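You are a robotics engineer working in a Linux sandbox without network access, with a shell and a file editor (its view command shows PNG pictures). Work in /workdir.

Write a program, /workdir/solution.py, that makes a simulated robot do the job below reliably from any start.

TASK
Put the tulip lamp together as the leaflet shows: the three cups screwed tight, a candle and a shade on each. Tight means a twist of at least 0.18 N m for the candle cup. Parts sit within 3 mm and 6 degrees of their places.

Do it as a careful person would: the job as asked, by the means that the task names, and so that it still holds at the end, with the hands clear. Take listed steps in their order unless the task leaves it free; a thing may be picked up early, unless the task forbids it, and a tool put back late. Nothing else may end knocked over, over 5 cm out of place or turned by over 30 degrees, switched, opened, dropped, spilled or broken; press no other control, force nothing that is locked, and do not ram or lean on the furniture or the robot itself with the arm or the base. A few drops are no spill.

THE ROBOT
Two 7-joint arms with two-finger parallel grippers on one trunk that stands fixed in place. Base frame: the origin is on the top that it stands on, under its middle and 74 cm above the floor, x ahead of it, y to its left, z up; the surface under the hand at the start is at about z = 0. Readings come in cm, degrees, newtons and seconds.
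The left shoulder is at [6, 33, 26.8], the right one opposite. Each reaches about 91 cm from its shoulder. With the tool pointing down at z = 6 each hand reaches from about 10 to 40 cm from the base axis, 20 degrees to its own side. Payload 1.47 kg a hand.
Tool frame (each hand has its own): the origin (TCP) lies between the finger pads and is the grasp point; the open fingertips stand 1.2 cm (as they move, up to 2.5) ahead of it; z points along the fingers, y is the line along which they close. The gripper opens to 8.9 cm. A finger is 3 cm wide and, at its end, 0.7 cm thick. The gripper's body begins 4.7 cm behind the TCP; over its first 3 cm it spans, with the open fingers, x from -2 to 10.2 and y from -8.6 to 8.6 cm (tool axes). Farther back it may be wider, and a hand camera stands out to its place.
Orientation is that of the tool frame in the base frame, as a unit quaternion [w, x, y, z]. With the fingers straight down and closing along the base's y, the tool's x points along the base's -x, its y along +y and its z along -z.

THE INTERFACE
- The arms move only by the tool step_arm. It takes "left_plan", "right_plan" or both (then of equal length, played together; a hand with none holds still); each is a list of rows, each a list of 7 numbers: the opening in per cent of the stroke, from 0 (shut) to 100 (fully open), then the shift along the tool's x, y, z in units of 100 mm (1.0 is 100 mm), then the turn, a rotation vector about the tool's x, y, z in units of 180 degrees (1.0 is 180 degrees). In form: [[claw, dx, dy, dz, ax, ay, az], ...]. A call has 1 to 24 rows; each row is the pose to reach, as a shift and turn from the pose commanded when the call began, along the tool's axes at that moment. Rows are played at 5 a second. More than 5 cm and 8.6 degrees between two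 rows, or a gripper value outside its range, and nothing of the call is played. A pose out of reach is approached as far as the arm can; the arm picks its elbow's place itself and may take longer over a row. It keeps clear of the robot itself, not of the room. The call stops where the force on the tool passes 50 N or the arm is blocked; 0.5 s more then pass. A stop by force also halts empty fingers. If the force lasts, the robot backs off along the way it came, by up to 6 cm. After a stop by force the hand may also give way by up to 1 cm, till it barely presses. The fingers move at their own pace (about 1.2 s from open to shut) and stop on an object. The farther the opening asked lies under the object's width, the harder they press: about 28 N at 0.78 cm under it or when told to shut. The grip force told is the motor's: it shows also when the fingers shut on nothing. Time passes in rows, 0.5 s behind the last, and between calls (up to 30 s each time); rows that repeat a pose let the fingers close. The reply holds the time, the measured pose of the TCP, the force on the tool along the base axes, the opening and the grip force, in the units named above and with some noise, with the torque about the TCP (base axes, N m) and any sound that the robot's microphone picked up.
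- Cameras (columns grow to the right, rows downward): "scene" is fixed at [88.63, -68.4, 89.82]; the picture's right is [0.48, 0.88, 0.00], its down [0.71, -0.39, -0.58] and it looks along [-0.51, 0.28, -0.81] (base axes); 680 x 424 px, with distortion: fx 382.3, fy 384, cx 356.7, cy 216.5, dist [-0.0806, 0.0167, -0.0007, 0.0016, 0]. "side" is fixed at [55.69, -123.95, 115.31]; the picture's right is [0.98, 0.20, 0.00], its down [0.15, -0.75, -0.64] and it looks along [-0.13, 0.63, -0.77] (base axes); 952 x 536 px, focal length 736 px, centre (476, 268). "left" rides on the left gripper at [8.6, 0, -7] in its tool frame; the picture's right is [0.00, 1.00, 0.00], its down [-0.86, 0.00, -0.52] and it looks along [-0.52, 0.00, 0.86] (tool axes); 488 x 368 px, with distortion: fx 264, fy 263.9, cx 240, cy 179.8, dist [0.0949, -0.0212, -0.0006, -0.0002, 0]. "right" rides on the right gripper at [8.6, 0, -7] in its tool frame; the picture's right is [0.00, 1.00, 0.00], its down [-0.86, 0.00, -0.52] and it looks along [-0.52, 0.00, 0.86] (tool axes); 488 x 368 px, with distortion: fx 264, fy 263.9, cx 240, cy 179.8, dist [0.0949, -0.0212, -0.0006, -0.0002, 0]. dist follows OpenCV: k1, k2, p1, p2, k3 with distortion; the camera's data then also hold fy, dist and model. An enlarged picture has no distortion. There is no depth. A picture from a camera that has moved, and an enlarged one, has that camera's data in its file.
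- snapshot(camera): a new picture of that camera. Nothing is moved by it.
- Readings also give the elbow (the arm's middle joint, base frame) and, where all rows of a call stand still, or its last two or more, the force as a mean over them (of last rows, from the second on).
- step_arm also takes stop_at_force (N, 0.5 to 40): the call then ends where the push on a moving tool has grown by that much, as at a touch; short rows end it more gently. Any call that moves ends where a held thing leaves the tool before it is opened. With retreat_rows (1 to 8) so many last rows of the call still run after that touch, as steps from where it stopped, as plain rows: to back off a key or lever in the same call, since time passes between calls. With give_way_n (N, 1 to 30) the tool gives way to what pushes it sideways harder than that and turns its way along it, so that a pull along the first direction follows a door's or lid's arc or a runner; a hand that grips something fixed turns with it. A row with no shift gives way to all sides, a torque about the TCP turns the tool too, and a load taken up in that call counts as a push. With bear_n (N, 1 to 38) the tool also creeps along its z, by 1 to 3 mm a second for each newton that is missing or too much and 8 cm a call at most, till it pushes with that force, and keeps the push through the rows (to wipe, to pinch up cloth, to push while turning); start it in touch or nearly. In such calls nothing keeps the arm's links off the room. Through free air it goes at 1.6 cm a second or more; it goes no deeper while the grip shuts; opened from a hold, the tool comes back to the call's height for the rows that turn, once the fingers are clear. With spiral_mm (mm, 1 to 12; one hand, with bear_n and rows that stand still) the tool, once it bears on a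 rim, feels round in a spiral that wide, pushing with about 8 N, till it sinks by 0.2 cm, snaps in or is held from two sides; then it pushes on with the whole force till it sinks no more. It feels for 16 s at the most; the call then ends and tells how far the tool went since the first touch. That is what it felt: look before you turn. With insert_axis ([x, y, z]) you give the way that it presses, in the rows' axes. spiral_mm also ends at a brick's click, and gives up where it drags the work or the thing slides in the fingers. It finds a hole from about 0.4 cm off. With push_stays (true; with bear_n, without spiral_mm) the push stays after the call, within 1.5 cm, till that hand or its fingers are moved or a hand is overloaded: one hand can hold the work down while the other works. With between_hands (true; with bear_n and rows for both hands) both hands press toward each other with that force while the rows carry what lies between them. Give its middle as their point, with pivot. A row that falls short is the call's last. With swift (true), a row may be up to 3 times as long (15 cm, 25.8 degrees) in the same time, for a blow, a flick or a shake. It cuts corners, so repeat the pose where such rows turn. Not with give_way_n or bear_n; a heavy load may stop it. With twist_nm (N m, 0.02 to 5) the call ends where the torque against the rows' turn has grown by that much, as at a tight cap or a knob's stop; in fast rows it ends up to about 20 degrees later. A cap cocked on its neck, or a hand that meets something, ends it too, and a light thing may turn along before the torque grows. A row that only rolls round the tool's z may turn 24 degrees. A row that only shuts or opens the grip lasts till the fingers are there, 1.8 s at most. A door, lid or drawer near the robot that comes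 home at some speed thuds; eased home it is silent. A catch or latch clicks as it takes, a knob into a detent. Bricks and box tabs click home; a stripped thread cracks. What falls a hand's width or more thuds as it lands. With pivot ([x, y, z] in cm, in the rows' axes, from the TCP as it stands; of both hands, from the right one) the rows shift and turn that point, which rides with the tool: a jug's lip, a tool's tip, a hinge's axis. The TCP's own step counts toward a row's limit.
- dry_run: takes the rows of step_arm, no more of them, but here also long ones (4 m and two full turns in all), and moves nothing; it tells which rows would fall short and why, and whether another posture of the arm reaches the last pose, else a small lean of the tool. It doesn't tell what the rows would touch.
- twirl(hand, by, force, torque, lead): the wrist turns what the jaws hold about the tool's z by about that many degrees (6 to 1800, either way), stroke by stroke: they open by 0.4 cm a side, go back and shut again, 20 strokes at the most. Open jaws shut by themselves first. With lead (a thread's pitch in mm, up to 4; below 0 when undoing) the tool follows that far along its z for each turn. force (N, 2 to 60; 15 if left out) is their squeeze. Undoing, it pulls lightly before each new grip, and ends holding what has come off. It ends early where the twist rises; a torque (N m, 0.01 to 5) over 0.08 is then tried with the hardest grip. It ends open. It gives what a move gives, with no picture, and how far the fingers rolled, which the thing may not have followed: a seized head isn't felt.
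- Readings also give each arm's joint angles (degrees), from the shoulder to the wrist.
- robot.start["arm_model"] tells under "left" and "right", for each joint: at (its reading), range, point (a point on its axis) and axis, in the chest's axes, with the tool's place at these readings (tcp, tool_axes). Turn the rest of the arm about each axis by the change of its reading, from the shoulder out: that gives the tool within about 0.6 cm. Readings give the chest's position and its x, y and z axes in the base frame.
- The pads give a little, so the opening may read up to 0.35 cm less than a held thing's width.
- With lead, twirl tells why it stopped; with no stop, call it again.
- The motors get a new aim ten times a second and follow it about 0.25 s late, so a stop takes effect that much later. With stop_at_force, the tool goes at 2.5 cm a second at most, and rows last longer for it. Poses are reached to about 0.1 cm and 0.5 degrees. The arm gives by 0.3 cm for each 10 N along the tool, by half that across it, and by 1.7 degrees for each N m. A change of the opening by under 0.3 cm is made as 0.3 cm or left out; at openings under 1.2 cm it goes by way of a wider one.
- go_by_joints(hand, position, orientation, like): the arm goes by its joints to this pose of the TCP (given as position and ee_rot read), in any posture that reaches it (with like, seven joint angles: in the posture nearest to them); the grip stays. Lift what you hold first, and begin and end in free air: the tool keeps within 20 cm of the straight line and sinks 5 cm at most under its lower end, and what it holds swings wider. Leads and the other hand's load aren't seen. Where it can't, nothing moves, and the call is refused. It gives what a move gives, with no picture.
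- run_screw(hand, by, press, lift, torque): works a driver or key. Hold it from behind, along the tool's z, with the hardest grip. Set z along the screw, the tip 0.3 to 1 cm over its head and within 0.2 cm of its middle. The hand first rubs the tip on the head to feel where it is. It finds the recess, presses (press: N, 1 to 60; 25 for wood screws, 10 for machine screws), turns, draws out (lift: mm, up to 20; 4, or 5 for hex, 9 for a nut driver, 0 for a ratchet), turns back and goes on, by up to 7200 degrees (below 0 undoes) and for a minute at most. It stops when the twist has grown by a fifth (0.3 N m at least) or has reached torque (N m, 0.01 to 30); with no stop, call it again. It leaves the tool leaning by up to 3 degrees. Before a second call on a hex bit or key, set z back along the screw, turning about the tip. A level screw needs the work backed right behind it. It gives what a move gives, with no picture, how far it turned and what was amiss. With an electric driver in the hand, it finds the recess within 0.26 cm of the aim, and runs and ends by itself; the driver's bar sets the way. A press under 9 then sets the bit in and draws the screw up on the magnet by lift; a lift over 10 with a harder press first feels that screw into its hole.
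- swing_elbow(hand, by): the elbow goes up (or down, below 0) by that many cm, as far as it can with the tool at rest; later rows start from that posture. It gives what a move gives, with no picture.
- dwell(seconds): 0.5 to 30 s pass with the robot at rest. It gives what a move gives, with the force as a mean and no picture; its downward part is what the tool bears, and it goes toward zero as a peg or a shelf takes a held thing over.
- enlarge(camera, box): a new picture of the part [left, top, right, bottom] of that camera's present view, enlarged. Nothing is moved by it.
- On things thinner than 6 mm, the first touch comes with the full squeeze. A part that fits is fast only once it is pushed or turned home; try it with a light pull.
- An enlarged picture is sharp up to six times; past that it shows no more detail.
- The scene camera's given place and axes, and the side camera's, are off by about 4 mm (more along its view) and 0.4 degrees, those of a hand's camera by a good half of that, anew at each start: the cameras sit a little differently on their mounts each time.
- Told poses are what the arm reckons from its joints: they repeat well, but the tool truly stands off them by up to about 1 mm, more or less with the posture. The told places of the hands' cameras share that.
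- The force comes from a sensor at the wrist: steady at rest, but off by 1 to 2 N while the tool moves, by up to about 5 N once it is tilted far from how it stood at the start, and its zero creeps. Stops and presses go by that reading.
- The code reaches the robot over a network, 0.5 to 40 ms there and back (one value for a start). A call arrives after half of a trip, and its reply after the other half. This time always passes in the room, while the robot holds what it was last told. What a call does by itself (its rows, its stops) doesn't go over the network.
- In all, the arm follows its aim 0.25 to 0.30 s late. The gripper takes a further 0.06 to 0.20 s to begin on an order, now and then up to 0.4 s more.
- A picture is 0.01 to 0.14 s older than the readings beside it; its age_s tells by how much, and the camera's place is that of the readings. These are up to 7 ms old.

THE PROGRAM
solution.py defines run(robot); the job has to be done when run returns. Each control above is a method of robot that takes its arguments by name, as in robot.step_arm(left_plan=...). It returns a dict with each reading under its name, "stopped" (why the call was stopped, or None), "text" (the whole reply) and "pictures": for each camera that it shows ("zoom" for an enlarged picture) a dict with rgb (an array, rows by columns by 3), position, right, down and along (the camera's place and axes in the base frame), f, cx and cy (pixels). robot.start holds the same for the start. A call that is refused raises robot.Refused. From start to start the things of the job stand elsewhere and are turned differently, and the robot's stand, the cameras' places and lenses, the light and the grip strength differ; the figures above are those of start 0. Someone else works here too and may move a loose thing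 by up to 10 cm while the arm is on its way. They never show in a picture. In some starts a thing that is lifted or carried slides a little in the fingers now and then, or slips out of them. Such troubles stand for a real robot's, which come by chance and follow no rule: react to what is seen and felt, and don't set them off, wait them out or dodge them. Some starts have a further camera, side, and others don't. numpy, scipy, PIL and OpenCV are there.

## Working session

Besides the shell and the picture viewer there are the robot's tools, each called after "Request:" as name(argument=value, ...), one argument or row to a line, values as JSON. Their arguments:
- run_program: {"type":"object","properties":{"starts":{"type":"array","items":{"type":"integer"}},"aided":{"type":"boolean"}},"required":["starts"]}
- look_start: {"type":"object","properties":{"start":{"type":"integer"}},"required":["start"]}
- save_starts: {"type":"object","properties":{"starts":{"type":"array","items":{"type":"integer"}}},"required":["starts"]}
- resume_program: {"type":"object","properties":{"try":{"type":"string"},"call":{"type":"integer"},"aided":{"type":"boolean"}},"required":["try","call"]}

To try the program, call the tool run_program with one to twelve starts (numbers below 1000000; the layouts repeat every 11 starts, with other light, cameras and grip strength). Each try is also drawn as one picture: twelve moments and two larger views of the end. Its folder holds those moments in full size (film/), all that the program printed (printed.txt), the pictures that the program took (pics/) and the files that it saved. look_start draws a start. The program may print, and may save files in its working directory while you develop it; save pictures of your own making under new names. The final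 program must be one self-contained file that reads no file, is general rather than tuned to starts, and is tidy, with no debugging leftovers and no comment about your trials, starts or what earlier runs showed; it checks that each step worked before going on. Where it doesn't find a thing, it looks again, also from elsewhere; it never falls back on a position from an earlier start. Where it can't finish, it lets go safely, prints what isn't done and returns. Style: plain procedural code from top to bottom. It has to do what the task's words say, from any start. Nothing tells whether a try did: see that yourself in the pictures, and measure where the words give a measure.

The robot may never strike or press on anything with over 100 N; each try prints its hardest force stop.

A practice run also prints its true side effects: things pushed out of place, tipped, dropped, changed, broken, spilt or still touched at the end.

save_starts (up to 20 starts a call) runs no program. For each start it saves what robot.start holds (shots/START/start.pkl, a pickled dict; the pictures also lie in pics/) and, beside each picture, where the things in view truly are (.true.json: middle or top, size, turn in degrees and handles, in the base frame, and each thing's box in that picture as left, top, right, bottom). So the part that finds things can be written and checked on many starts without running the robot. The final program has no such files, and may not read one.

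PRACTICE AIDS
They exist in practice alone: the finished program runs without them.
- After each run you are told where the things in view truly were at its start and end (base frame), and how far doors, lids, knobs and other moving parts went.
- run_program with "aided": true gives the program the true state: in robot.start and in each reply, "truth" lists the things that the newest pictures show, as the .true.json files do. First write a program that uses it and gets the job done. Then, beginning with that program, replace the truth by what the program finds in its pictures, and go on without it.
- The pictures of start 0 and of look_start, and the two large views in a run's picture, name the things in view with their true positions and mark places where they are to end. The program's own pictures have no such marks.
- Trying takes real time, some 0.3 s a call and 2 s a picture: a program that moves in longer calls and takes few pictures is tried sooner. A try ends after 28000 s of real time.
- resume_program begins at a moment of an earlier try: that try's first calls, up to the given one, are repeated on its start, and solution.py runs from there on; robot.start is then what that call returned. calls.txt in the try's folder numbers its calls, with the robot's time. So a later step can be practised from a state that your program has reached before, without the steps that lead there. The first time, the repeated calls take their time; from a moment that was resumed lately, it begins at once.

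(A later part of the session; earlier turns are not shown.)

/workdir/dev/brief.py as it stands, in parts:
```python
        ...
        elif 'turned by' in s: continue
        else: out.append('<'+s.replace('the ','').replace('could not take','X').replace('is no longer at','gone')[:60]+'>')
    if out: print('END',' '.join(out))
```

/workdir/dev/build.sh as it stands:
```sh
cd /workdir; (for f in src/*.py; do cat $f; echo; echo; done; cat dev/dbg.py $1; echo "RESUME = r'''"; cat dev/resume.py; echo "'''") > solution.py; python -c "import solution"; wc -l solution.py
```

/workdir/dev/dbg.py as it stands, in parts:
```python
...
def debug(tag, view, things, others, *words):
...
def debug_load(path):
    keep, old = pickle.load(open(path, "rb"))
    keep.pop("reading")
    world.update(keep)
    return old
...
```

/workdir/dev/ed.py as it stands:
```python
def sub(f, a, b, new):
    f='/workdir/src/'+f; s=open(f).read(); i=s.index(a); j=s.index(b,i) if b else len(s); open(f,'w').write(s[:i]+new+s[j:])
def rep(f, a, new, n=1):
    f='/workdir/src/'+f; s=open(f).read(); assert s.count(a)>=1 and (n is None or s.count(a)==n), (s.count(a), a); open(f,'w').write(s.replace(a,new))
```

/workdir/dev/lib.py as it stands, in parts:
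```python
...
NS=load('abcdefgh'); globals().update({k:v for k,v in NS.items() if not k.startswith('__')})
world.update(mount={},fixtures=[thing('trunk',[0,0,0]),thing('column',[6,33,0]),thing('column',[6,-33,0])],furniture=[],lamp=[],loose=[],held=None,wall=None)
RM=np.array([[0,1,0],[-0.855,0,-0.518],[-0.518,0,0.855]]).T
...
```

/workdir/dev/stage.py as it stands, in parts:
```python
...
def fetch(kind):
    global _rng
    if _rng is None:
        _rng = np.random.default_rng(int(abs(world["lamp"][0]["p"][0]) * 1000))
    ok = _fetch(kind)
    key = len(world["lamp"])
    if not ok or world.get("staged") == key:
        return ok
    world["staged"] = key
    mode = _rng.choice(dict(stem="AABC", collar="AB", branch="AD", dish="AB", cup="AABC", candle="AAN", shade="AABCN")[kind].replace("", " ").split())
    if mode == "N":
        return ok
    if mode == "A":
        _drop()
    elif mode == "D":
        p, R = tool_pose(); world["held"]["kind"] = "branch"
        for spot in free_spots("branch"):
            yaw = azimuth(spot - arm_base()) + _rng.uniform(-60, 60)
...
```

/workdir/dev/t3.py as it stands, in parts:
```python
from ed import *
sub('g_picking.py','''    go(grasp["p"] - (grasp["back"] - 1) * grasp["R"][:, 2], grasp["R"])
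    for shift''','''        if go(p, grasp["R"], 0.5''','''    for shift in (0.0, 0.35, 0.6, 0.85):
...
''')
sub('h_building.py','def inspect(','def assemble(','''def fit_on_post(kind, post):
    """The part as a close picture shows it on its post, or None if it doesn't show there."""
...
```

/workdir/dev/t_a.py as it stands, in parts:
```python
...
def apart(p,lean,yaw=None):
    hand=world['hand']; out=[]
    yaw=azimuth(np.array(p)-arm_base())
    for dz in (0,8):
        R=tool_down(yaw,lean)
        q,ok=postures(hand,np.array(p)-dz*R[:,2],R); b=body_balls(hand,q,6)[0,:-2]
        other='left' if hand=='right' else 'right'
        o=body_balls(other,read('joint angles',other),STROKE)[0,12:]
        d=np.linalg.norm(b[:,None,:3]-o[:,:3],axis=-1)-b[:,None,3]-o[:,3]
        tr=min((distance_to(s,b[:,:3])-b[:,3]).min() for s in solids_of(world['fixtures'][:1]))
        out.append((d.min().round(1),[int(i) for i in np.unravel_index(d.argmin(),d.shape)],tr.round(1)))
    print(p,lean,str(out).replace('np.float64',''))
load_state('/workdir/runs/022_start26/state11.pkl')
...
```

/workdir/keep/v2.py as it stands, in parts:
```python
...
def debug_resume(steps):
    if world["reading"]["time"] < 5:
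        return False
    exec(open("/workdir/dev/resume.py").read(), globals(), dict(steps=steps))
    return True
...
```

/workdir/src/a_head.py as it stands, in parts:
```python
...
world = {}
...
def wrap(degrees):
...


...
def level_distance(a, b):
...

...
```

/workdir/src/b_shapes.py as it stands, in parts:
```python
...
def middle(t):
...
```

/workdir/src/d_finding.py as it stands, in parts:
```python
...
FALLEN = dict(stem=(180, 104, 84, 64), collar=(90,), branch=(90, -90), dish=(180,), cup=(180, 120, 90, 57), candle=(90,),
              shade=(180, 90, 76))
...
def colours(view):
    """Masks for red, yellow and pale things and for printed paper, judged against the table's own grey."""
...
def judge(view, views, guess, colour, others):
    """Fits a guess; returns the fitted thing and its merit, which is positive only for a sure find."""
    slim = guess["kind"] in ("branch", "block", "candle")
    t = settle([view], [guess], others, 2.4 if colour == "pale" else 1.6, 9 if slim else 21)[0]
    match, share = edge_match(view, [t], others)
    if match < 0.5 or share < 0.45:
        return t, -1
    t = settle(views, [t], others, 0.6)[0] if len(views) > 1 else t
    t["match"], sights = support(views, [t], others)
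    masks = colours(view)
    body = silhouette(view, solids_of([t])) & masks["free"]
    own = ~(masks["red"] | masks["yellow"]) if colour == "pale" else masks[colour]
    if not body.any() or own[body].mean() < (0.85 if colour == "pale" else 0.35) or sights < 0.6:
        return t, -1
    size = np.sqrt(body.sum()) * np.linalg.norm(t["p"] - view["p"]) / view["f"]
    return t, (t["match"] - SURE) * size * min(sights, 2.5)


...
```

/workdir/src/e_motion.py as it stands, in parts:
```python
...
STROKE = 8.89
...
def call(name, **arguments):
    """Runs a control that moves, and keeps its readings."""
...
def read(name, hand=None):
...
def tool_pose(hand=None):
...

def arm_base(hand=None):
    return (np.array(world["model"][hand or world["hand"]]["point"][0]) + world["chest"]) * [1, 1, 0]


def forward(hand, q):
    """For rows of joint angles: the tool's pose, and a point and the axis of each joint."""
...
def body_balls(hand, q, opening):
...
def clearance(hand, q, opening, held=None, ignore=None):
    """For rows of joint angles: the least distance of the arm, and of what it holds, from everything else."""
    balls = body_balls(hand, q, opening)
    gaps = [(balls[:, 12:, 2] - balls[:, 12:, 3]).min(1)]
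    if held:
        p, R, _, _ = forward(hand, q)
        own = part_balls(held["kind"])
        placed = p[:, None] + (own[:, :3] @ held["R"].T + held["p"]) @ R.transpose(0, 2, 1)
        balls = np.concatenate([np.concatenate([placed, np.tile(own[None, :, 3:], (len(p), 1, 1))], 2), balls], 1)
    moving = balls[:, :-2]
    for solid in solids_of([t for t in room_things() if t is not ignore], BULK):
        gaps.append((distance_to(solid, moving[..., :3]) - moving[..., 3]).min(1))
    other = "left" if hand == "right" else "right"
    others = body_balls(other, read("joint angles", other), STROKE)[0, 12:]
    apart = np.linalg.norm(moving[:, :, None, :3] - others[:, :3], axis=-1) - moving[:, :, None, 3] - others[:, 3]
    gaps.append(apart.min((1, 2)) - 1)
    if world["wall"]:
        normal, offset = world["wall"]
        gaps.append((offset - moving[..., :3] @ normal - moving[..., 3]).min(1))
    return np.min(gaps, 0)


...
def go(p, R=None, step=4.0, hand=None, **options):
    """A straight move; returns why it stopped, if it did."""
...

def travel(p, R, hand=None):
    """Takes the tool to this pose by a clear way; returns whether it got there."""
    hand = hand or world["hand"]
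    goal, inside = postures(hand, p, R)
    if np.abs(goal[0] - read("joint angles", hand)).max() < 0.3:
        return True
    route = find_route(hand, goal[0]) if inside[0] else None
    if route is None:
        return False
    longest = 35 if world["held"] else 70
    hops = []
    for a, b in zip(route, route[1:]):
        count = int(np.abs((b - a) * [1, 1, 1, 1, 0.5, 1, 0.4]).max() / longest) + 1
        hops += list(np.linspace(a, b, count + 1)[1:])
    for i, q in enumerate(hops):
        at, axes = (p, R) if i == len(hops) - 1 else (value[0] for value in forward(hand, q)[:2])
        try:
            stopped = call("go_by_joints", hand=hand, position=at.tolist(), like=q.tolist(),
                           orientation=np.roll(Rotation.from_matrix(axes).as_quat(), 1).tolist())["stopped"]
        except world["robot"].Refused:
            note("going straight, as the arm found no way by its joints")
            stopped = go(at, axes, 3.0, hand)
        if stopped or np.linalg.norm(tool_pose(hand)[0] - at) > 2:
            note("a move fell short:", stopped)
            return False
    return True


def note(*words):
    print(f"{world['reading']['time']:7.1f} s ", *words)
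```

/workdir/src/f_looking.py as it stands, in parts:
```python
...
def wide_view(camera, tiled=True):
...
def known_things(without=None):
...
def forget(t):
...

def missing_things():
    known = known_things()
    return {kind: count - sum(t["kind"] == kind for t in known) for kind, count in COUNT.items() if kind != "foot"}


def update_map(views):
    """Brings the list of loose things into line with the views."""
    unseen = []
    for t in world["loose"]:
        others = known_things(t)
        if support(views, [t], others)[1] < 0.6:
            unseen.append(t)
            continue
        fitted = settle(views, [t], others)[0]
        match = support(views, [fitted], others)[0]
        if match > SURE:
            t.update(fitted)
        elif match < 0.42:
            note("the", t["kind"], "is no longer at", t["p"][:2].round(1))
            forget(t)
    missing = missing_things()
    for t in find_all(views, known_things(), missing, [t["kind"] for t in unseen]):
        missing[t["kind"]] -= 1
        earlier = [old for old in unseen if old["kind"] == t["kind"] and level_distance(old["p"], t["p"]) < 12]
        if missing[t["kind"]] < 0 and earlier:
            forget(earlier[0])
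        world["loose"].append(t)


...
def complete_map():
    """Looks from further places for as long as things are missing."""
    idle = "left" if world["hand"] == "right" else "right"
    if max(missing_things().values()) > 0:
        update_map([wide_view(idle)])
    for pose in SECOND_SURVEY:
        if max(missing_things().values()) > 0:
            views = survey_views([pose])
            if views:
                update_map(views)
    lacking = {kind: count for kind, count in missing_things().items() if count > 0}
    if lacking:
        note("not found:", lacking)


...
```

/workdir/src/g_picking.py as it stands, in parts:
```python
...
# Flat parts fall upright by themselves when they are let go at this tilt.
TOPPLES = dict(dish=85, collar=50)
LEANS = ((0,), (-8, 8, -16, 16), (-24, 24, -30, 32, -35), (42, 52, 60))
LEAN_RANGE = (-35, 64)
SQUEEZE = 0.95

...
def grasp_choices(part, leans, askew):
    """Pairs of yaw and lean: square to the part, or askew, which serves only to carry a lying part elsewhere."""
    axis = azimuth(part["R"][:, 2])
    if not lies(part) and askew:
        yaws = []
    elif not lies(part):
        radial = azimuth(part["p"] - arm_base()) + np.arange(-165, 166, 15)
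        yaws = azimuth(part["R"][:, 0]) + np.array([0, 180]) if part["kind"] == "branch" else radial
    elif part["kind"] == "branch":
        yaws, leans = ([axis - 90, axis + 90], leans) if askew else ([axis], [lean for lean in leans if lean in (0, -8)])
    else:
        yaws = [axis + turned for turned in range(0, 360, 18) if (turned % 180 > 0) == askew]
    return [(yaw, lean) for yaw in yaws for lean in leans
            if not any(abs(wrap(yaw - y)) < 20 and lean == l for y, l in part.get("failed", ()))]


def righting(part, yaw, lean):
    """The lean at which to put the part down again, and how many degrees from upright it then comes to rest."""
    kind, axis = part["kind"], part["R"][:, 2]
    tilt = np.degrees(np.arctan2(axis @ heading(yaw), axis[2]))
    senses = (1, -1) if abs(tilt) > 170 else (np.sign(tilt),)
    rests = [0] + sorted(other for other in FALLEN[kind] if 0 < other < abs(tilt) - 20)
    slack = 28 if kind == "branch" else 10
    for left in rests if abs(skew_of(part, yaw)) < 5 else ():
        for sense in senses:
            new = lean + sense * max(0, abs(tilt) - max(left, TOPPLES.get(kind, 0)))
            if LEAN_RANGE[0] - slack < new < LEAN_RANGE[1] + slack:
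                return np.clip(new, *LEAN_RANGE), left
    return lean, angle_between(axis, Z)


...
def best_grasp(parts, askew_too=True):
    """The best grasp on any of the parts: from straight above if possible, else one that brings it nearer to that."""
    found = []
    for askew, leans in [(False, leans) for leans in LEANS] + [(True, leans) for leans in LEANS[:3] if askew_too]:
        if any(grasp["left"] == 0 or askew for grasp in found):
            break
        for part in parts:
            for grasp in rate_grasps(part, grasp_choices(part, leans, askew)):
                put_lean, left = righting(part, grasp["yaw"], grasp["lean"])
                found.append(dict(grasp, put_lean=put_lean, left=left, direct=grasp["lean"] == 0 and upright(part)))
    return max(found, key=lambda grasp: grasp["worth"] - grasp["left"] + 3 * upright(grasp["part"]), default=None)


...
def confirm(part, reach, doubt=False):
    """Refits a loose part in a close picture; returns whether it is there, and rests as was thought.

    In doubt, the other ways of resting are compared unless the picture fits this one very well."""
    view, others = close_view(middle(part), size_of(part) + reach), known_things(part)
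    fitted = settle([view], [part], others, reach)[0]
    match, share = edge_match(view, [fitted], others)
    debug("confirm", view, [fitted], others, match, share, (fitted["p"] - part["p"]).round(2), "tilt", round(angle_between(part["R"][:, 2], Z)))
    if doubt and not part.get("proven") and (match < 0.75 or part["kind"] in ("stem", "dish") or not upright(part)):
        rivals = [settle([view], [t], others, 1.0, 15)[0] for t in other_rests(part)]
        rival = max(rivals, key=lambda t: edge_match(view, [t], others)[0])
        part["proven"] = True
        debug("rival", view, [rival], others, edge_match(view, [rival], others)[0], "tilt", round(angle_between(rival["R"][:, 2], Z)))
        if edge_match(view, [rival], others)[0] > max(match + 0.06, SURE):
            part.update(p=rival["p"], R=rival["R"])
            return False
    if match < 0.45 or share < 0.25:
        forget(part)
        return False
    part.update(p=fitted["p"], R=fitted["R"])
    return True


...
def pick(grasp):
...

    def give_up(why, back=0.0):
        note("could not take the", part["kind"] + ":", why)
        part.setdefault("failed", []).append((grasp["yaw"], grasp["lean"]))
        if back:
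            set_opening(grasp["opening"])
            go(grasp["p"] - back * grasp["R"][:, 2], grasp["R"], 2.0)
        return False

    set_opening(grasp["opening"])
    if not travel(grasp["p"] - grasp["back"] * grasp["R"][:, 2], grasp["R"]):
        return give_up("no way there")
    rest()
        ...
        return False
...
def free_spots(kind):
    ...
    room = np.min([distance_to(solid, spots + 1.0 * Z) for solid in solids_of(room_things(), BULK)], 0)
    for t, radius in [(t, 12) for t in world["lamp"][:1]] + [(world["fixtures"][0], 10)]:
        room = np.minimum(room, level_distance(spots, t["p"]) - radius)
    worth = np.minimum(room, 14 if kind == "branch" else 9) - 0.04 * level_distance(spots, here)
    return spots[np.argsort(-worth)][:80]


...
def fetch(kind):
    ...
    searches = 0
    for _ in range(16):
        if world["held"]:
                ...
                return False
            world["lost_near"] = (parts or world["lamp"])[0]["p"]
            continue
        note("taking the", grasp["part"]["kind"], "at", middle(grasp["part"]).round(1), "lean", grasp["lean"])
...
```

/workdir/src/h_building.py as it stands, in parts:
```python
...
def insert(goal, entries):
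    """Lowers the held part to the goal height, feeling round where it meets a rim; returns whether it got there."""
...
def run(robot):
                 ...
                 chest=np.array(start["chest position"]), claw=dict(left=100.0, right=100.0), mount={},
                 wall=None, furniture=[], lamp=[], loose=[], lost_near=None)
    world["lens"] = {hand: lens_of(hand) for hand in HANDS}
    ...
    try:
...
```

```bash
cd /workdir && cat > /tmp/edit3.py <<'E'
import sys; sys.path.insert(0,'/workdir/dev')
from ed import *
f='g_picking.py'
rep(f,'''TOPPLES = dict(dish=85, collar=50)
''','''TOPPLES = dict(dish=85, collar=50)
# Parts that stand on their heads are first laid down, at this tilt.
ON_ITS_SIDE = dict(stem=104, cup=90, shade=90)
''')
rep(f,'''    rests = [0] + sorted(other for other in FALLEN[kind] if 0 < other < abs(tilt) - 20)
    slack = 28 if kind == "branch" else 10
''','''    rests = (0, ON_ITS_SIDE[kind]) if kind in ON_ITS_SIDE and abs(tilt) > 110 else (0,)
    slack = dict(branch=28, candle=5).get(kind, 12)
''')
rep(f,'''            if not any(abs(wrap(yaw - y)) < 20 and lean == l for y, l in part.get("failed", ()))]''',
'''            if not any(lean == tried and abs(wrap(yaw - near)) < spread for tried, near, spread in part.get("failed", ()))]''')
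rep(f,'''    def give_up(why, back=0.0):''','''    def give_up(why, back=0.0, spread=20):''')
rep(f,'''append((grasp["yaw"], grasp["lean"]))''','''append((grasp["lean"], grasp["yaw"], spread))''')
rep(f,'''give_up("no way there")''','''give_up("no way there", spread=120)''')
rep(f,'''    for t, radius in [(t, 12) for t in world["lamp"][:1]] + [(world["fixtures"][0], 10)]:
        room = np.minimum(room, level_distance(spots, t["p"]) - radius)
''','''    for centre, radius in ((world["lamp"][0]["p"], 12), (np.zeros(3), 10), (arm_base(idle_hand()), 16), (here, -2)):
        room = np.minimum(room, level_distance(spots, centre) - radius)
''')
rep(f,'''    if match < 0.45 or share < 0.25:
        forget(part)
        return False''','''    if match < 0.45 or share < 0.25:
        disprove(part)
        return False''')
rep(f,'''            world["lost_near"] = (parts or world["lamp"])[0]["p"]
''','''            for part in parts:
                part["doubted"] = True
            world["lost_near"] = (parts or world["lamp"])[0]["p"]
''')
rep(f,'for _ in range(16):','for _ in range(24):')
f='f_looking.py'
rep(f,'''def missing_things():
    known = known_things()
''','''def disprove(t):
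    """Forgets a thing that the pictures don't show, and notes that its place may be a misleading one."""
    note("there is no", t["kind"], "at", middle(t)[:2].round(1))
    world["phantoms"].append(t)
    forget(t)


def missing_things():
    known = [t for t in known_things() if not t.get("doubted")]
''')
rep(f,'''            note("the", t["kind"], "is no longer at", t["p"][:2].round(1))
            forget(t)
''','''            disprove(t)
''')
rep(f,'''    idle = "left" if world["hand"] == "right" else "right"
    if max(missing_things().values()) > 0:
        update_map([wide_view(idle)])''','''    if max(missing_things().values()) > 0:
        update_map([wide_view(idle_hand())])''')
f='d_finding.py'
rep(f,'''    masks = colours(view)
    body =''','''    if t["match"] < 0.72 and any(p["kind"] == t["kind"] and np.linalg.norm(p["p"] - t["p"]) < 1 for p in world["phantoms"]):
        return t, -1
    masks = colours(view)
    body =''')
f='h_building.py'
rep(f,'loose=[], lost_near=None)','loose=[], phantoms=[], lost_near=None)')
f='e_motion.py'
rep(f,'''def arm_base(hand=None):''','''def idle_hand(hand=None):
    return "left" if (hand or world["hand"]) == "right" else "right"


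def arm_base(hand=None):''')
rep(f,'''    other = "left" if hand == "right" else "right"
    others = body_balls(other, read("joint angles", other), STROKE)[0, 12:]''','''    others = body_balls(idle_hand(hand), read("joint angles", idle_hand(hand)), STROKE)[0, 12:]''')
rep(f,'gaps.append(apart.min((1, 2)) - 1)','gaps.append(apart.min((1, 2)) - 3.5)')
sub(f,'''    for i, q in enumerate(hops):''','def note(','''    poses = [[value[0] for value in forward(hand, q)[:2]] for q in hops[:-1]] + [(p, R)]
    return all(hop(hand, q, *pose) for q, pose in zip(hops, poses))


''')
rep(f,'''def travel(p, R, hand=None):''','''def hop(hand, q, p, R):
    """One move by the joints, or a straight one where the arm finds no way; returns whether it got there."""
    for attempt in range(5):
        try:
            stopped = call("go_by_joints", hand=hand, position=p.tolist(), like=q.tolist(),
                           orientation=np.roll(Rotation.from_matrix(R).as_quat(), 1).tolist())["stopped"]
            break
        except world["robot"].Refused as refusal:
            stopped = refusal
            debug("refused", None, [], [], attempt, tool_pose(hand)[0].round(1), p.round(1), refusal)
            if attempt == 0 and go(p, R, 3.0, hand):
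                break
    if stopped:
        note("a move was not finished:", stopped)
    return not stopped


def travel(p, R, hand=None):''')
E
python /tmp/edit3.py && sed -i 's/held=None,wall=None)/held=None,wall=None,phantoms=[])/' dev/lib.py && sed -i 's/^    world.update(keep)$/    world["phantoms"] = []; world.update(keep)/' dev/dbg.py && sed -i "s/.replace('is no longer at','gone')/.replace('there is no','gone')/" dev/brief.py && cd dev && time OMP_NUM_THREADS=1 OPENBLAS_NUM_THREADS=1 python mc.py 4 | cut -c1-400 | sed 's/np.float64//g' | head -40
```

```text
[(('dish', 'ok'), 108), (('cup', 'ok'), 106), (('candle', 'ok'), 105), (('shade', 'ok'), 94), (('stem', 'ok'), 40), (('collar', 'ok'), 40), (('branch', 'ok'), 39), (('candle', 'nograsp'), 3), (('cup', 'nograsp'), 2), (('shade', 'nograsp'), 2), (('branch', 'nograsp'), 1)]
steps Counter({('dish', 1): 105, ('cup', 2): 69, ('candle', 2): 56, ('shade', 1): 51, ('candle', 1): 49, ('shade', 2): 43, ('collar', 1): 33, ('cup', 1): 33, ('stem', 2): 22, ('branch', 1): 22, ('stem', 1): 18, ('branch', 2): 17, ('collar', 2): 7, ('cup', 3): 4, ('dish', 2): 2, ('dish', 3): 1})
max time 2.3652350902557373
_start23/state11.pkl 2026 candle nograsp [] (array([ 64.5, -22.2,   1. ]), 90, (59.5), -36)
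_start30/state08.pkl 2095 cup nograsp [] (array([ 12.2, -27.8,   1.8]), 180, (8.1), 0)
_start31/state02.pkl 1104 branch nograsp [] (array([ 40.6, -20.9,   1.5]), -90, (36.6), 30)
_start37/state08.pkl 2128 cup nograsp [] (array([13.5, 28.1,  2.1]), 90, (9.0), -83)
_start37/state10.pkl 3130 candle nograsp [] (array([ 34.8, -16.2,   1. ]), 90, (57.0), -75)
_start37/state11.pkl 131 candle nograsp [] (array([34.3, 29.6,  1. ]), 90, (28.5), -30)
_start37/state13.pkl 133 shade nograsp [] (array([  1.8, -10.8,   2.9]), 90, (44.0), 10)
_start37/state13.pkl 1133 shade nograsp [] (array([  0. , -12.3,   3. ]), 76, (45.7), 7)
real	3m42.036s
user	7m13.686s
sys	0m0.361s
```

```bash
cd /workdir && python - <<'E'
import sys; sys.path.insert(0,'/workdir/dev')
from ed import *
rep('g_picking.py','''    for askew, leans in [(False, leans) for leans in LEANS] + [(True, leans) for leans in LEANS[:3] if askew_too]:''',
'''    for askew, leans in [(askew, leans) for askew in {False, askew_too} for leans in LEANS]:''')
rep('g_picking.py','for askew in {False, askew_too}','for askew in (False, True)[:1 + askew_too]')
E
sed -i 's/stem="AABC"/stem="ABBC"/; s/candle="AAN"/candle="AAB"/' dev/stage.py; sh dev/build.sh dev/stage.py
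```

```text
1973 solution.py
```

Request:
run_program(
  starts=[22,26,27,30,31,32,37,12,13,17],
)

```text
start 22: the program ran to its end; ended at 2047 s after 1445 calls; force stops 0; side effects: none; picture: runs/023_start22/film.png
truly, at the start (base frame, cm): red stem middle [79.9, -43.1, 2.6], turned -57.0 degrees; brass collar middle [13.9, -28.2, 0.6], turned 6.0 degrees; brass branch middle [44.7, -21.7, 1.7], turned -52.0 degrees; drip dish middle [28.2, -48.0, 0.6], turned 164.0 degrees; white candle middle [29.4, -16.7, 3.5], turned 156.0 degrees; tulip shade middle [70.6, -41.3, 4.3], turned -55.0 degrees; drip dish middle [24.3, -12.4, 0.6], turned 72.0 degrees; white candle middle [51.0, -18.7, 3.5], turned 18.0 degrees; tulip shade middle [54.0, -34.0, 4.3], turned -51.0 degrees; drip dish middle [6.5, -13.6, 0.6], turned 19.0 degrees; white candle middle [59.2, -27.4, 3.5], turned 82.0 degrees; tulip shade middle [63.2, -54.0, 4.3], turned 163.0 degrees; candle cup middle [23.8, -34.3, 1.8], turned 100.0 degrees; candle cup middle [27.9, -1.9, 1.8], turned 90.0 degrees; candle cup middle [13.4, 4.0, 1.8], turned -90.0 degrees; lamp leaflet middle [62.4, -9.3, 13.3], turned -50.0 degrees
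truly, at the end (base frame, cm): red stem middle [35.5, -28.0, 4.6], turned -111.0 degrees; brass collar middle [35.6, -28.1, 7.8], turned 106.0 degrees; brass branch middle [35.6, -28.0, 10.1], turned -44.0 degrees; drip dish middle [35.5, -28.0, 12.4], turned 158.0 degrees; white candle middle [41.7, -33.9, 15.1], turned 9.0 degrees; tulip shade middle [41.7, -34.0, 16.4], turned -90.0 degrees; drip dish middle [29.4, -22.1, 10.0], turned -74.0 degrees; white candle middle [29.5, -22.1, 15.1], turned -82.0 degrees; tulip shade middle [35.5, -28.0, 18.8], turned 92.0 degrees; drip dish middle [41.7, -33.9, 10.0], turned -81.0 degrees; white candle middle [35.5, -28.0, 17.5], turned -42.0 degrees; tulip shade middle [29.5, -22.1, 16.4], turned -40.0 degrees; candle cup middle [41.7, -33.9, 11.6], turned 33.0 degrees; candle cup middle [29.4, -22.1, 11.6], turned -137.0 degrees; candle cup middle [35.5, -28.0, 14.0], turned 133.0 degrees; lamp foot middle [35.5, -28.0, 6.7], turned -45.0 degrees
The lamp is together.

start 26: the program ran to its end; ended at 1837 s after 1285 calls; force stops 0; side effects: none; picture: runs/023_start26/film.png
truly, at the start (base frame, cm): red stem middle [11.3, -1.9, 2.6], turned 119.0 degrees; brass collar middle [67.0, 43.9, 0.6], turned 123.0 degrees; brass branch middle [41.3, 14.1, 1.7], turned -127.0 degrees; drip dish middle [31.8, 48.4, 0.6], turned -117.0 degrees; white candle middle [14.2, -8.5, 3.5], turned -114.0 degrees; tulip shade middle [27.4, 0.2, 4.3], turned -41.0 degrees; drip dish middle [53.1, 25.3, 0.6], turned 105.0 degrees; tulip shade middle [-4.3, 20.6, 4.3], turned -155.0 degrees; drip dish middle [22.3, 32.9, 0.6], turned -153.0 degrees; white candle middle [37.2, 30.4, 3.5], turned -134.0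 degrees; tulip shade middle [3.5, -9.9, 4.3], turned -119.0 degrees; candle cup middle [45.7, 34.5, 1.8], turned 178.0 degrees; candle cup middle [17.5, 26.6, 1.8], turned -50.0 degrees; candle cup middle [58.9, 50.7, 1.8], turned -159.0 degrees; lamp leaflet middle [51.8, -1.1, 13.3], turned -138.0 degrees; lamp foot middle [28.5, 21.0, 6.7], turned -135.0 degrees
truly, at the end (base frame, cm): red stem middle [28.4, 21.1, 4.6], turned -114.0 degrees; brass collar middle [28.4, 21.1, 7.8], turned 149.0 degrees; brass branch middle [28.5, 21.1, 10.1], turned -138.0 degrees; drip dish middle [28.5, 21.1, 12.4], turned 42.0 degrees; white candle middle [28.5, 21.1, 17.5], turned 8.0 degrees; tulip shade middle [28.5, 21.1, 18.8], turned 42.0 degrees; drip dish middle [34.8, 26.9, 10.0], turned -167.0 degrees; white candle middle [22.2, 15.4, 15.1], turned 132.0 degrees; tulip shade middle [34.8, 26.7, 16.4], turned 38.0 degrees; drip dish middle [22.2, 15.4, 10.0], turned 115.0 degrees; white candle middle [34.8, 26.8, 15.1], turned -80.0 degrees; tulip shade middle [22.2, 15.4, 16.4], turned 151.0 degrees; candle cup middle [22.2, 15.4, 11.6], turned 93.0 degrees; candle cup middle [34.8, 26.8, 11.6], turned 124.0 degrees; candle cup middle [28.5, 21.1, 14.0], turned -109.0 degrees; lamp foot middle [28.5, 21.1, 6.7], turned -135.0 degrees
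The lamp is together.

start 27: the program ran to its end; ended at 1647 s after 1155 calls; force stops 0; side effects: none; picture: runs/023_start27/film.png
truly, at the start (base frame, cm): red stem middle [49.0, -64.4, 2.6], turned 95.0 degrees; brass collar middle [38.1, -8.8, 0.6], turned 81.0 degrees; brass branch middle [57.1, -30.1, 1.7], turned -38.0 degrees; drip dish middle [45.3, -16.1, 0.6], turned 32.0 degrees; white candle middle [44.2, -57.3, 3.5], turned -5.0 degrees; tulip shade middle [53.2, -39.0, 4.3], turned 16.0 degrees; drip dish middle [25.5, -35.4, 0.6], turned -166.0 degrees; white candle middle [59.2, -63.4, 3.5], turned 2.0 degrees; tulip shade middle [31.2, -43.6, 4.3], turned -170.0 degrees; drip dish middle [19.1, 2.9, 0.6], turned -105.0 degrees; white candle middle [66.6, -60.3, 3.5], turned -53.0 degrees; tulip shade middle [72.6, -49.0, 4.3], turned 105.0 degrees; candle cup middle [13.2, -6.9, 1.8], turned 149.0 degrees; candle cup middle [30.6, -12.8, 1.8], turned -177.0 degrees; candle cup middle [24.2, -20.1, 1.8], turned -70.0 degrees; lamp leaflet middle [53.5, 0.0, 13.3], turned -52.0 degrees
truly, at the end (base frame, cm): red stem middle [35.4, -27.9, 4.6], turned -38.0 degrees; brass collar middle [35.3, -27.9, 7.8], turned 151.0 degrees; brass branch middle [35.4, -28.0, 10.1], turned -45.0 degrees; drip dish middle [41.5, -34.0, 10.0], turned -22.0 degrees; white candle middle [41.4, -33.9, 15.1], turned 44.0 degrees; tulip shade middle [53.2, -39.0, 4.3], turned 16.0 degrees; drip dish middle [29.3, -22.0, 10.0], turned 58.0 degrees; white candle middle [35.3, -27.9, 17.5], turned -13.0 degrees; tulip shade middle [31.2, -43.6, 4.3], turned -170.0 degrees; drip dish middle [35.4, -27.9, 12.4], turned 132.0 degrees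; white candle middle [47.9, -63.5, 3.5], turned -10.0 degrees; tulip shade middle [72.6, -49.0, 4.3], turned 105.0 degrees; candle cup middle [35.4, -28.0, 14.0], turned -15.0 degrees; candle cup middle [41.4, -34.0, 11.6], turned 59.0 degrees; candle cup middle [29.3, -22.0, 11.6], turned -18.0 degrees; candle block middle [46.7, -44.5, 1.1], turned -45.0 degrees
Not done: candle on post 1, shade on post -1, shade on post 1, shade on post 0

start 30: the program ran to its end; ended at 1915 s after 1339 calls; force stops 0; side effects: none; picture: runs/023_start30/film.png
truly, at the start (base frame, cm): red stem middle [62.1, -33.0, 2.6], turned 84.0 degrees; brass collar middle [42.6, -12.0, 0.6], turned -7.0 degrees; brass branch middle [32.3, -42.0, 1.7], turned 144.0 degrees; drip dish middle [21.6, -18.5, 0.6], turned 101.0 degrees; white candle middle [38.1, -16.8, 3.5], turned 142.0 degrees; tulip shade middle [76.0, -34.3, 4.3], turned -59.0 degrees; drip dish middle [17.1, 12.5, 0.6], turned -70.0 degrees; white candle middle [27.7, -14.1, 3.5], turned -11.0 degrees; tulip shade middle [47.4, -18.9, 4.3], turned -52.0 degrees; drip dish middle [1.9, -18.3, 0.6], turned -72.0 degrees; white candle middle [56.3, -58.5, 3.5], turned 139.0 degrees; tulip shade middle [50.6, -28.9, 4.3], turned -16.0 degrees; candle cup middle [11.3, 1.4, 1.8], turned -12.0 degrees; candle cup middle [13.0, -25.2, 1.8], turned -14.0 degrees; candle cup middle [15.7, -6.5, 1.8], turned -26.0 degrees; lamp leaflet middle [55.4, 0.0, 13.3], turned -49.0 degrees
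truly, at the end (base frame, cm): red stem middle [31.9, -24.4, 4.6], turned 6.0 degrees; brass collar middle [31.9, -24.4, 7.8], turned 88.0 degrees; brass branch middle [31.9, -24.4, 10.1], turned 129.0 degrees; drip dish middle [37.3, -31.1, 10.0], turned -98.0 degrees; white candle middle [31.9, -24.4, 17.5], turned 79.0 degrees; tulip shade middle [31.9, -24.4, 18.8], turned -3.0 degrees; drip dish middle [32.0, -24.4, 12.4], turned 138.0 degrees; white candle middle [37.3, -31.0, 15.1], turned -162.0 degrees; tulip shade middle [26.6, -17.9, 16.4], turned -26.0 degrees; drip dish middle [26.5, -17.8, 10.0], turned 158.0 degrees; white candle middle [26.6, -17.8, 15.1], turned -81.0 degrees; tulip shade middle [37.3, -30.9, 16.4], turned -57.0 degrees; candle cup middle [31.9, -24.4, 14.0], turned -165.0 degrees; candle cup middle [37.3, -31.0, 11.6], turned -141.0 degrees; candle cup middle [26.6, -17.9, 11.6], turned -30.0 degrees; lamp foot middle [31.9, -24.4, 6.7], turned -52.0 degrees
The lamp is together.

start 31: the program ran to its end; ended at 2919 s after 2077 calls; force stops 0; side effects: none; picture: runs/023_start31/film.png
truly, at the start (base frame, cm): red stem middle [79.0, -43.4, 2.6], turned -69.0 degrees; brass collar middle [18.8, 19.1, 0.6], turned 167.0 degrees; brass branch middle [44.3, -21.1, 1.7], turned -46.0 degrees; drip dish middle [28.2, -7.6, 0.6], turned 96.0 degrees; white candle middle [46.9, -35.7, 3.5], turned -104.0 degrees; tulip shade middle [34.6, -44.0, 4.3], turned 94.0 degrees; drip dish middle [19.7, -27.9, 0.6], turned -88.0 degrees; white candle middle [29.6, -36.8, 3.5], turned 101.0 degrees; tulip shade middle [59.9, -64.4, 4.3], turned -156.0 degrees; drip dish middle [17.1, 2.5, 0.6], turned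 18.0 degrees; white candle middle [57.1, -27.0, 3.5], turned 101.0 degrees; tulip shade middle [68.0, -38.9, 4.3], turned -145.0 degrees; candle cup middle [20.2, -39.6, 1.8], turned 42.0 degrees; candle cup middle [11.5, -7.9, 1.8], turned -44.0 degrees; candle cup middle [27.2, -18.1, 1.8], turned -157.0 degrees; lamp leaflet middle [58.8, -3.3, 13.3], turned -56.0 degrees
truly, at the end (base frame, cm): red stem middle [34.6, -28.2, 4.6], turned -110.0 degrees; brass collar middle [34.6, -28.1, 7.8], turned 61.0 degrees; brass branch middle [34.7, -28.1, 10.1], turned -35.0 degrees; drip dish middle [34.6, -28.2, 12.4], turned -56.0 degrees; white candle middle [41.6, -33.0, 15.1], turned -155.0 degrees; tulip shade middle [27.8, -23.2, 16.4], turned -167.0 degrees; drip dish middle [27.6, -23.3, 10.0], turned -142.0 degrees; white candle middle [34.6, -28.2, 17.5], turned 91.0 degrees; tulip shade middle [41.6, -32.9, 16.4], turned -160.0 degrees; drip dish middle [41.6, -32.9, 10.0], turned -71.0 degrees; white candle middle [27.7, -23.3, 15.1], turned 90.0 degrees; tulip shade middle [34.7, -28.2, 18.8], turned -94.0 degrees; candle cup middle [27.7, -23.3, 11.6], turned 169.0 degrees; candle cup middle [41.6, -33.0, 11.6], turned -76.0 degrees; candle cup middle [34.6, -28.2, 14.0], turned 61.0 degrees; lamp foot middle [34.6, -28.2, 6.7], turned -34.0 degrees
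The lamp is together.

start 32: the program ran to its end; ended at 2134 s after 1504 calls; force stops 0; side effects: none; picture: runs/023_start32/film.png
truly, at the start (base frame, cm): red stem middle [27.2, -8.4, 2.6], turned -122.0 degrees; brass collar middle [41.8, 54.0, 0.6], turned 164.0 degrees; brass branch middle [38.3, 15.5, 1.7], turned -132.0 degrees; drip dish middle [34.9, 49.9, 0.6], turned 75.0 degrees; white candle middle [17.2, 26.6, 3.5], turned -40.0 degrees; tulip shade middle [22.2, 40.1, 4.3], turned -98.0 degrees; drip dish middle [57.4, 56.1, 0.6], turned 108.0 degrees; white candle middle [25.3, 8.7, 3.5], turned -64.0 degrees; tulip shade middle [23.0, 1.6, 4.3], turned -30.0 degrees; drip dish middle [73.4, 49.0, 0.6], turned 24.0 degrees; white candle middle [10.8, 23.5, 3.5], turned 83.0 degrees; tulip shade middle [3.9, 9.8, 4.3], turned 141.0 degrees; candle cup middle [45.4, 44.0, 1.8], turned -94.0 degrees; candle cup middle [62.0, 44.0, 1.8], turned -55.0 degrees; candle cup middle [48.3, 36.1, 1.8], turned -45.0 degrees; lamp leaflet middle [62.1, 6.2, 13.3], turned -121.0 degrees
truly, at the end (base frame, cm): red stem middle [35.4, 28.1, 4.6], turned -28.0 degrees; brass collar middle [35.4, 28.2, 7.8], turned 180.0 degrees; brass branch middle [35.4, 28.1, 10.1], turned -135.0 degrees; drip dish middle [29.4, 22.2, 10.0], turned -90.0 degrees; white candle middle [29.4, 22.1, 15.1], turned -130.0 degrees; tulip shade middle [35.4, 28.0, 18.8], turned 178.0 degrees; drip dish middle [35.3, 28.1, 12.4], turned 128.0 degrees; white candle middle [35.3, 28.1, 17.5], turned 12.0 degrees; tulip shade middle [41.4, 34.1, 16.4], turned -159.0 degrees; drip dish middle [41.4, 34.0, 10.0], turned -22.0 degrees; white candle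 middle [41.4, 34.1, 15.1], turned 147.0 degrees; tulip shade middle [29.3, 22.1, 16.4], turned 56.0 degrees; candle cup middle [35.4, 28.1, 14.0], turned -158.0 degrees; candle cup middle [29.4, 22.1, 11.6], turned 13.0 degrees; candle cup middle [41.4, 34.1, 11.6], turned 42.0 degrees; lamp foot middle [35.4, 28.1, 6.7], turned -133.0 degrees
The lamp is together.

start 37: the program ran to its end; ended at 2005 s after 1422 calls; force stops 0; side effects: none; picture: runs/023_start37/film.png
truly, at the start (base frame, cm): red stem middle [11.3, -1.9, 2.6], turned 119.0 degrees; brass collar middle [67.0, 43.9, 0.6], turned 123.0 degrees; brass branch middle [41.3, 14.1, 1.7], turned -127.0 degrees; drip dish middle [31.8, 48.4, 0.6], turned -117.0 degrees; white candle middle [14.2, -8.5, 3.5], turned -114.0 degrees; tulip shade middle [27.4, 0.2, 4.3], turned -41.0 degrees; drip dish middle [53.1, 25.3, 0.6], turned 105.0 degrees; white candle middle [30.6, -16.2, 3.5], turned 146.0 degrees; tulip shade middle [-4.3, 20.6, 4.3], turned -155.0 degrees; drip dish middle [22.3, 32.9, 0.6], turned -153.0 degrees; white candle middle [37.2, 30.4, 3.5], turned -134.0 degrees; tulip shade middle [3.5, -9.9, 4.3], turned -119.0 degrees; candle cup middle [45.7, 34.5, 1.8], turned 178.0 degrees; candle cup middle [17.5, 26.6, 1.8], turned -50.0 degrees; candle cup middle [58.9, 50.7, 1.8], turned -159.0 degrees; lamp leaflet middle [51.8, -1.1, 13.3], turned -138.0 degrees
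truly, at the end (base frame, cm): red stem middle [28.6, 21.3, 4.6], turned 174.0 degrees; brass collar middle [28.7, 21.3, 7.8], turned 87.0 degrees; brass branch middle [28.6, 21.2, 10.1], turned -139.0 degrees; drip dish middle [35.1, 26.8, 10.0], turned -2.0 degrees; white candle middle [35.0, 26.8, 15.1], turned 46.0 degrees; tulip shade middle [22.2, 15.6, 16.4], turned -111.0 degrees; drip dish middle [28.7, 21.3, 12.4], turned 155.0 degrees; white candle middle [28.6, 21.2, 17.5], turned -51.0 degrees; tulip shade middle [35.1, 26.7, 16.4], turned 15.0 degrees; drip dish middle [22.1, 15.7, 10.0], turned 24.0 degrees; white candle middle [22.2, 15.7, 15.1], turned 116.0 degrees; tulip shade middle [28.7, 21.2, 18.8], turned 4.0 degrees; candle cup middle [28.6, 21.3, 14.0], turned -174.0 degrees; candle cup middle [35.1, 26.8, 11.6], turned -129.0 degrees; candle cup middle [22.2, 15.7, 11.6], turned 179.0 degrees; lamp foot middle [28.6, 21.3, 6.7], turned -136.0 degrees
The lamp is together.

start 12: the program ran to its end; ended at 1865 s after 1346 calls; force stops 0; side effects: none; picture: runs/023_start12/film.png
truly, at the start (base frame, cm): red stem middle [48.2, -32.8, 2.6], turned -112.0 degrees; brass collar middle [9.7, -13.3, 0.6], turned -51.0 degrees; brass branch middle [48.3, -19.8, 1.7], turned -60.0 degrees; drip dish middle [26.4, -17.3, 0.6], turned 165.0 degrees; white candle middle [28.7, -43.8, 3.5], turned -103.0 degrees; tulip shade middle [55.6, -39.3, 4.3], turned 84.0 degrees; drip dish middle [21.4, -2.4, 0.6], turned -9.0 degrees; white candle middle [67.6, -22.8, 3.5], turned 160.0 degrees; tulip shade middle [67.4, -43.8, 4.3], turned 75.0 degrees; drip dish middle [13.3, -6.9, 0.6], turned -35.0 degrees;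 white candle middle [65.9, -59.0, 3.5], turned -49.0 degrees; tulip shade middle [43.0, -56.3, 4.3], turned 152.0 degrees; candle cup middle [2.6, -19.0, 1.8], turned 90.0 degrees; candle cup middle [9.4, 4.0, 1.8], turned -33.0 degrees; candle cup middle [32.0, -5.5, 1.8], turned 78.0 degrees; lamp leaflet middle [54.2, -0.5, 13.3], turned -51.0 degrees
truly, at the end (base frame, cm): red stem middle [35.5, -28.0, 4.6], turned -151.0 degrees; brass collar middle [35.5, -28.1, 7.8], turned -117.0 degrees; brass branch middle [35.5, -28.0, 10.1], turned -43.0 degrees; drip dish middle [29.2, -22.2, 10.0], turned 25.0 degrees; white candle middle [29.2, -22.2, 15.1], turned 35.0 degrees; tulip shade middle [41.8, -33.8, 16.4], turned 49.0 degrees; drip dish middle [35.5, -28.0, 12.4], turned 115.0 degrees; white candle middle [41.7, -33.8, 15.1], turned 151.0 degrees; tulip shade middle [35.6, -28.0, 18.8], turned -31.0 degrees; drip dish middle [41.7, -33.8, 10.0], turned -78.0 degrees; white candle middle [35.5, -28.1, 17.5], turned -73.0 degrees; tulip shade middle [29.3, -22.1, 16.4], turned -45.0 degrees; candle cup middle [41.7, -33.8, 11.6], turned -141.0 degrees; candle cup middle [29.3, -22.2, 11.6], turned 11.0 degrees; candle cup middle [35.5, -28.0, 14.0], turned -56.0 degrees; lamp foot middle [35.5, -28.0, 6.7], turned -45.0 degrees
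The lamp is together.

start 13: the program ran to its end; ended at 1924 s after 1344 calls; force stops 0; side effects: none; picture: runs/023_start13/film.png
truly, at the start (base frame, cm): red stem middle [5.0, 18.5, 2.6], turned 170.0 degrees; brass collar middle [55.3, 36.6, 0.6], turned 115.0 degrees; brass branch middle [36.6, 48.7, 1.7], turned 146.0 degrees; drip dish middle [45.6, 57.3, 0.6], turned -132.0 degrees; white candle middle [39.3, 19.4, 3.5], turned -31.0 degrees; tulip shade middle [26.6, 10.8, 4.3], turned -47.0 degrees; drip dish middle [19.4, 34.6, 0.6], turned 170.0 degrees; white candle middle [35.3, 13.5, 3.5], turned -133.0 degrees; tulip shade middle [18.5, 3.9, 4.3], turned 90.0 degrees; drip dish middle [78.1, 37.3, 0.6], turned 102.0 degrees; white candle middle [7.5, 8.3, 3.5], turned -108.0 degrees; tulip shade middle [31.8, -0.1, 4.3], turned 74.0 degrees; candle cup middle [46.8, 18.6, 1.8], turned 44.0 degrees; candle cup middle [62.9, 54.8, 1.8], turned 15.0 degrees; candle cup middle [44.6, 36.3, 1.8], turned 67.0 degrees; lamp leaflet middle [63.4, 10.9, 13.3], turned -128.0 degrees
truly, at the end (base frame, cm): red stem middle [35.1, 28.3, 4.6], turned -99.0 degrees; brass collar middle [35.2, 28.3, 7.8], turned 162.0 degrees; brass branch middle [35.1, 28.2, 10.1], turned -139.0 degrees; drip dish middle [35.1, 28.2, 12.4], turned -74.0 degrees; white candle middle [28.7, 22.6, 15.1], turned -100.0 degrees; tulip shade middle [35.1, 28.2, 18.8], turned 17.0 degrees; drip dish middle [41.5, 33.9, 10.0], turned -174.0 degrees; white candle middle [35.1, 28.2, 17.5], turned -57.0 degrees; tulip shade middle [41.5, 33.8, 16.4], turned -167.0 degrees; drip dish middle [28.7, 22.6, 10.0], turned 154.0 degrees; white candle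 middle [41.5, 33.8, 15.1], turned 22.0 degrees; tulip shade middle [28.7, 22.7, 16.4], turned -13.0 degrees; candle cup middle [35.1, 28.3, 14.0], turned 69.0 degrees; candle cup middle [28.7, 22.6, 11.6], turned -129.0 degrees; candle cup middle [41.5, 33.9, 11.6], turned 123.0 degrees; lamp foot middle [35.1, 28.3, 6.7], turned -136.0 degrees
The lamp is together.

start 17: the program ran to its end; ended at 1161 s after 829 calls; force stops 0; side effects: none; picture: runs/023_start17/film.png
truly, at the start (base frame, cm): red stem middle [64.5, -35.3, 2.6], turned 129.0 degrees; brass collar middle [16.0, -11.0, 0.6], turned -9.0 degrees; brass branch middle [44.7, -18.9, 1.7], turned 110.0 degrees; drip dish middle [21.4, -0.8, 0.6], turned 50.0 degrees; white candle middle [21.1, -37.5, 3.5], turned -38.0 degrees; tulip shade middle [52.0, -66.2, 4.3], turned 168.0 degrees; drip dish middle [24.9, -19.0, 0.6], turned 95.0 degrees; white candle middle [57.5, -59.1, 3.5], turned -159.0 degrees; tulip shade middle [36.3, -48.3, 4.3], turned -106.0 degrees; drip dish middle [10.5, -21.2, 0.6], turned -14.0 degrees; white candle middle [52.4, -56.3, 3.5], turned 87.0 degrees; tulip shade middle [51.6, -35.4, 4.3], turned -43.0 degrees; candle cup middle [55.8, -29.9, 1.8], turned -150.0 degrees; candle cup middle [13.0, 2.8, 1.8], turned 25.0 degrees; candle cup middle [32.8, -1.8, 1.8], turned 175.0 degrees; lamp leaflet middle [51.9, 0.0, 13.3], turned -45.0 degrees
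truly, at the end (base frame, cm): red stem middle [35.6, -28.1, 4.6], turned 81.0 degrees; brass collar middle [35.6, -28.1, 7.8], turned -99.0 degrees; brass branch middle [35.5, -28.1, 10.1], turned -44.0 degrees; drip dish middle [35.5, -28.1, 12.4], turned 146.0 degrees; white candle middle [21.1, -37.5, 3.5], turned -38.0 degrees; tulip shade middle [52.0, -66.2, 4.3], turned 168.0 degrees; drip dish middle [41.7, -34.1, 10.0], turned -35.0 degrees; white candle middle [57.5, -59.1, 3.5], turned -159.0 degrees; tulip shade middle [36.3, -48.3, 4.3], turned -106.0 degrees; drip dish middle [29.4, -22.2, 10.0], turned 73.0 degrees; white candle middle [52.4, -56.3, 3.5], turned 87.0 degrees; tulip shade middle [51.6, -35.4, 4.3], turned -43.0 degrees; candle cup middle [22.6, -10.4, 1.8], turned 152.0 degrees; candle cup middle [41.7, -34.1, 11.6], turned 98.0 degrees; candle cup middle [35.6, -28.1, 14.0], turned 8.0 degrees; lamp foot middle [35.6, -28.1, 6.7], turned -45.0 degrees
Not done: cup on post 1, candle on post 0, candle on post -1, candle on post 1, shade on post -1, shade on post 1, shade on post 0
```

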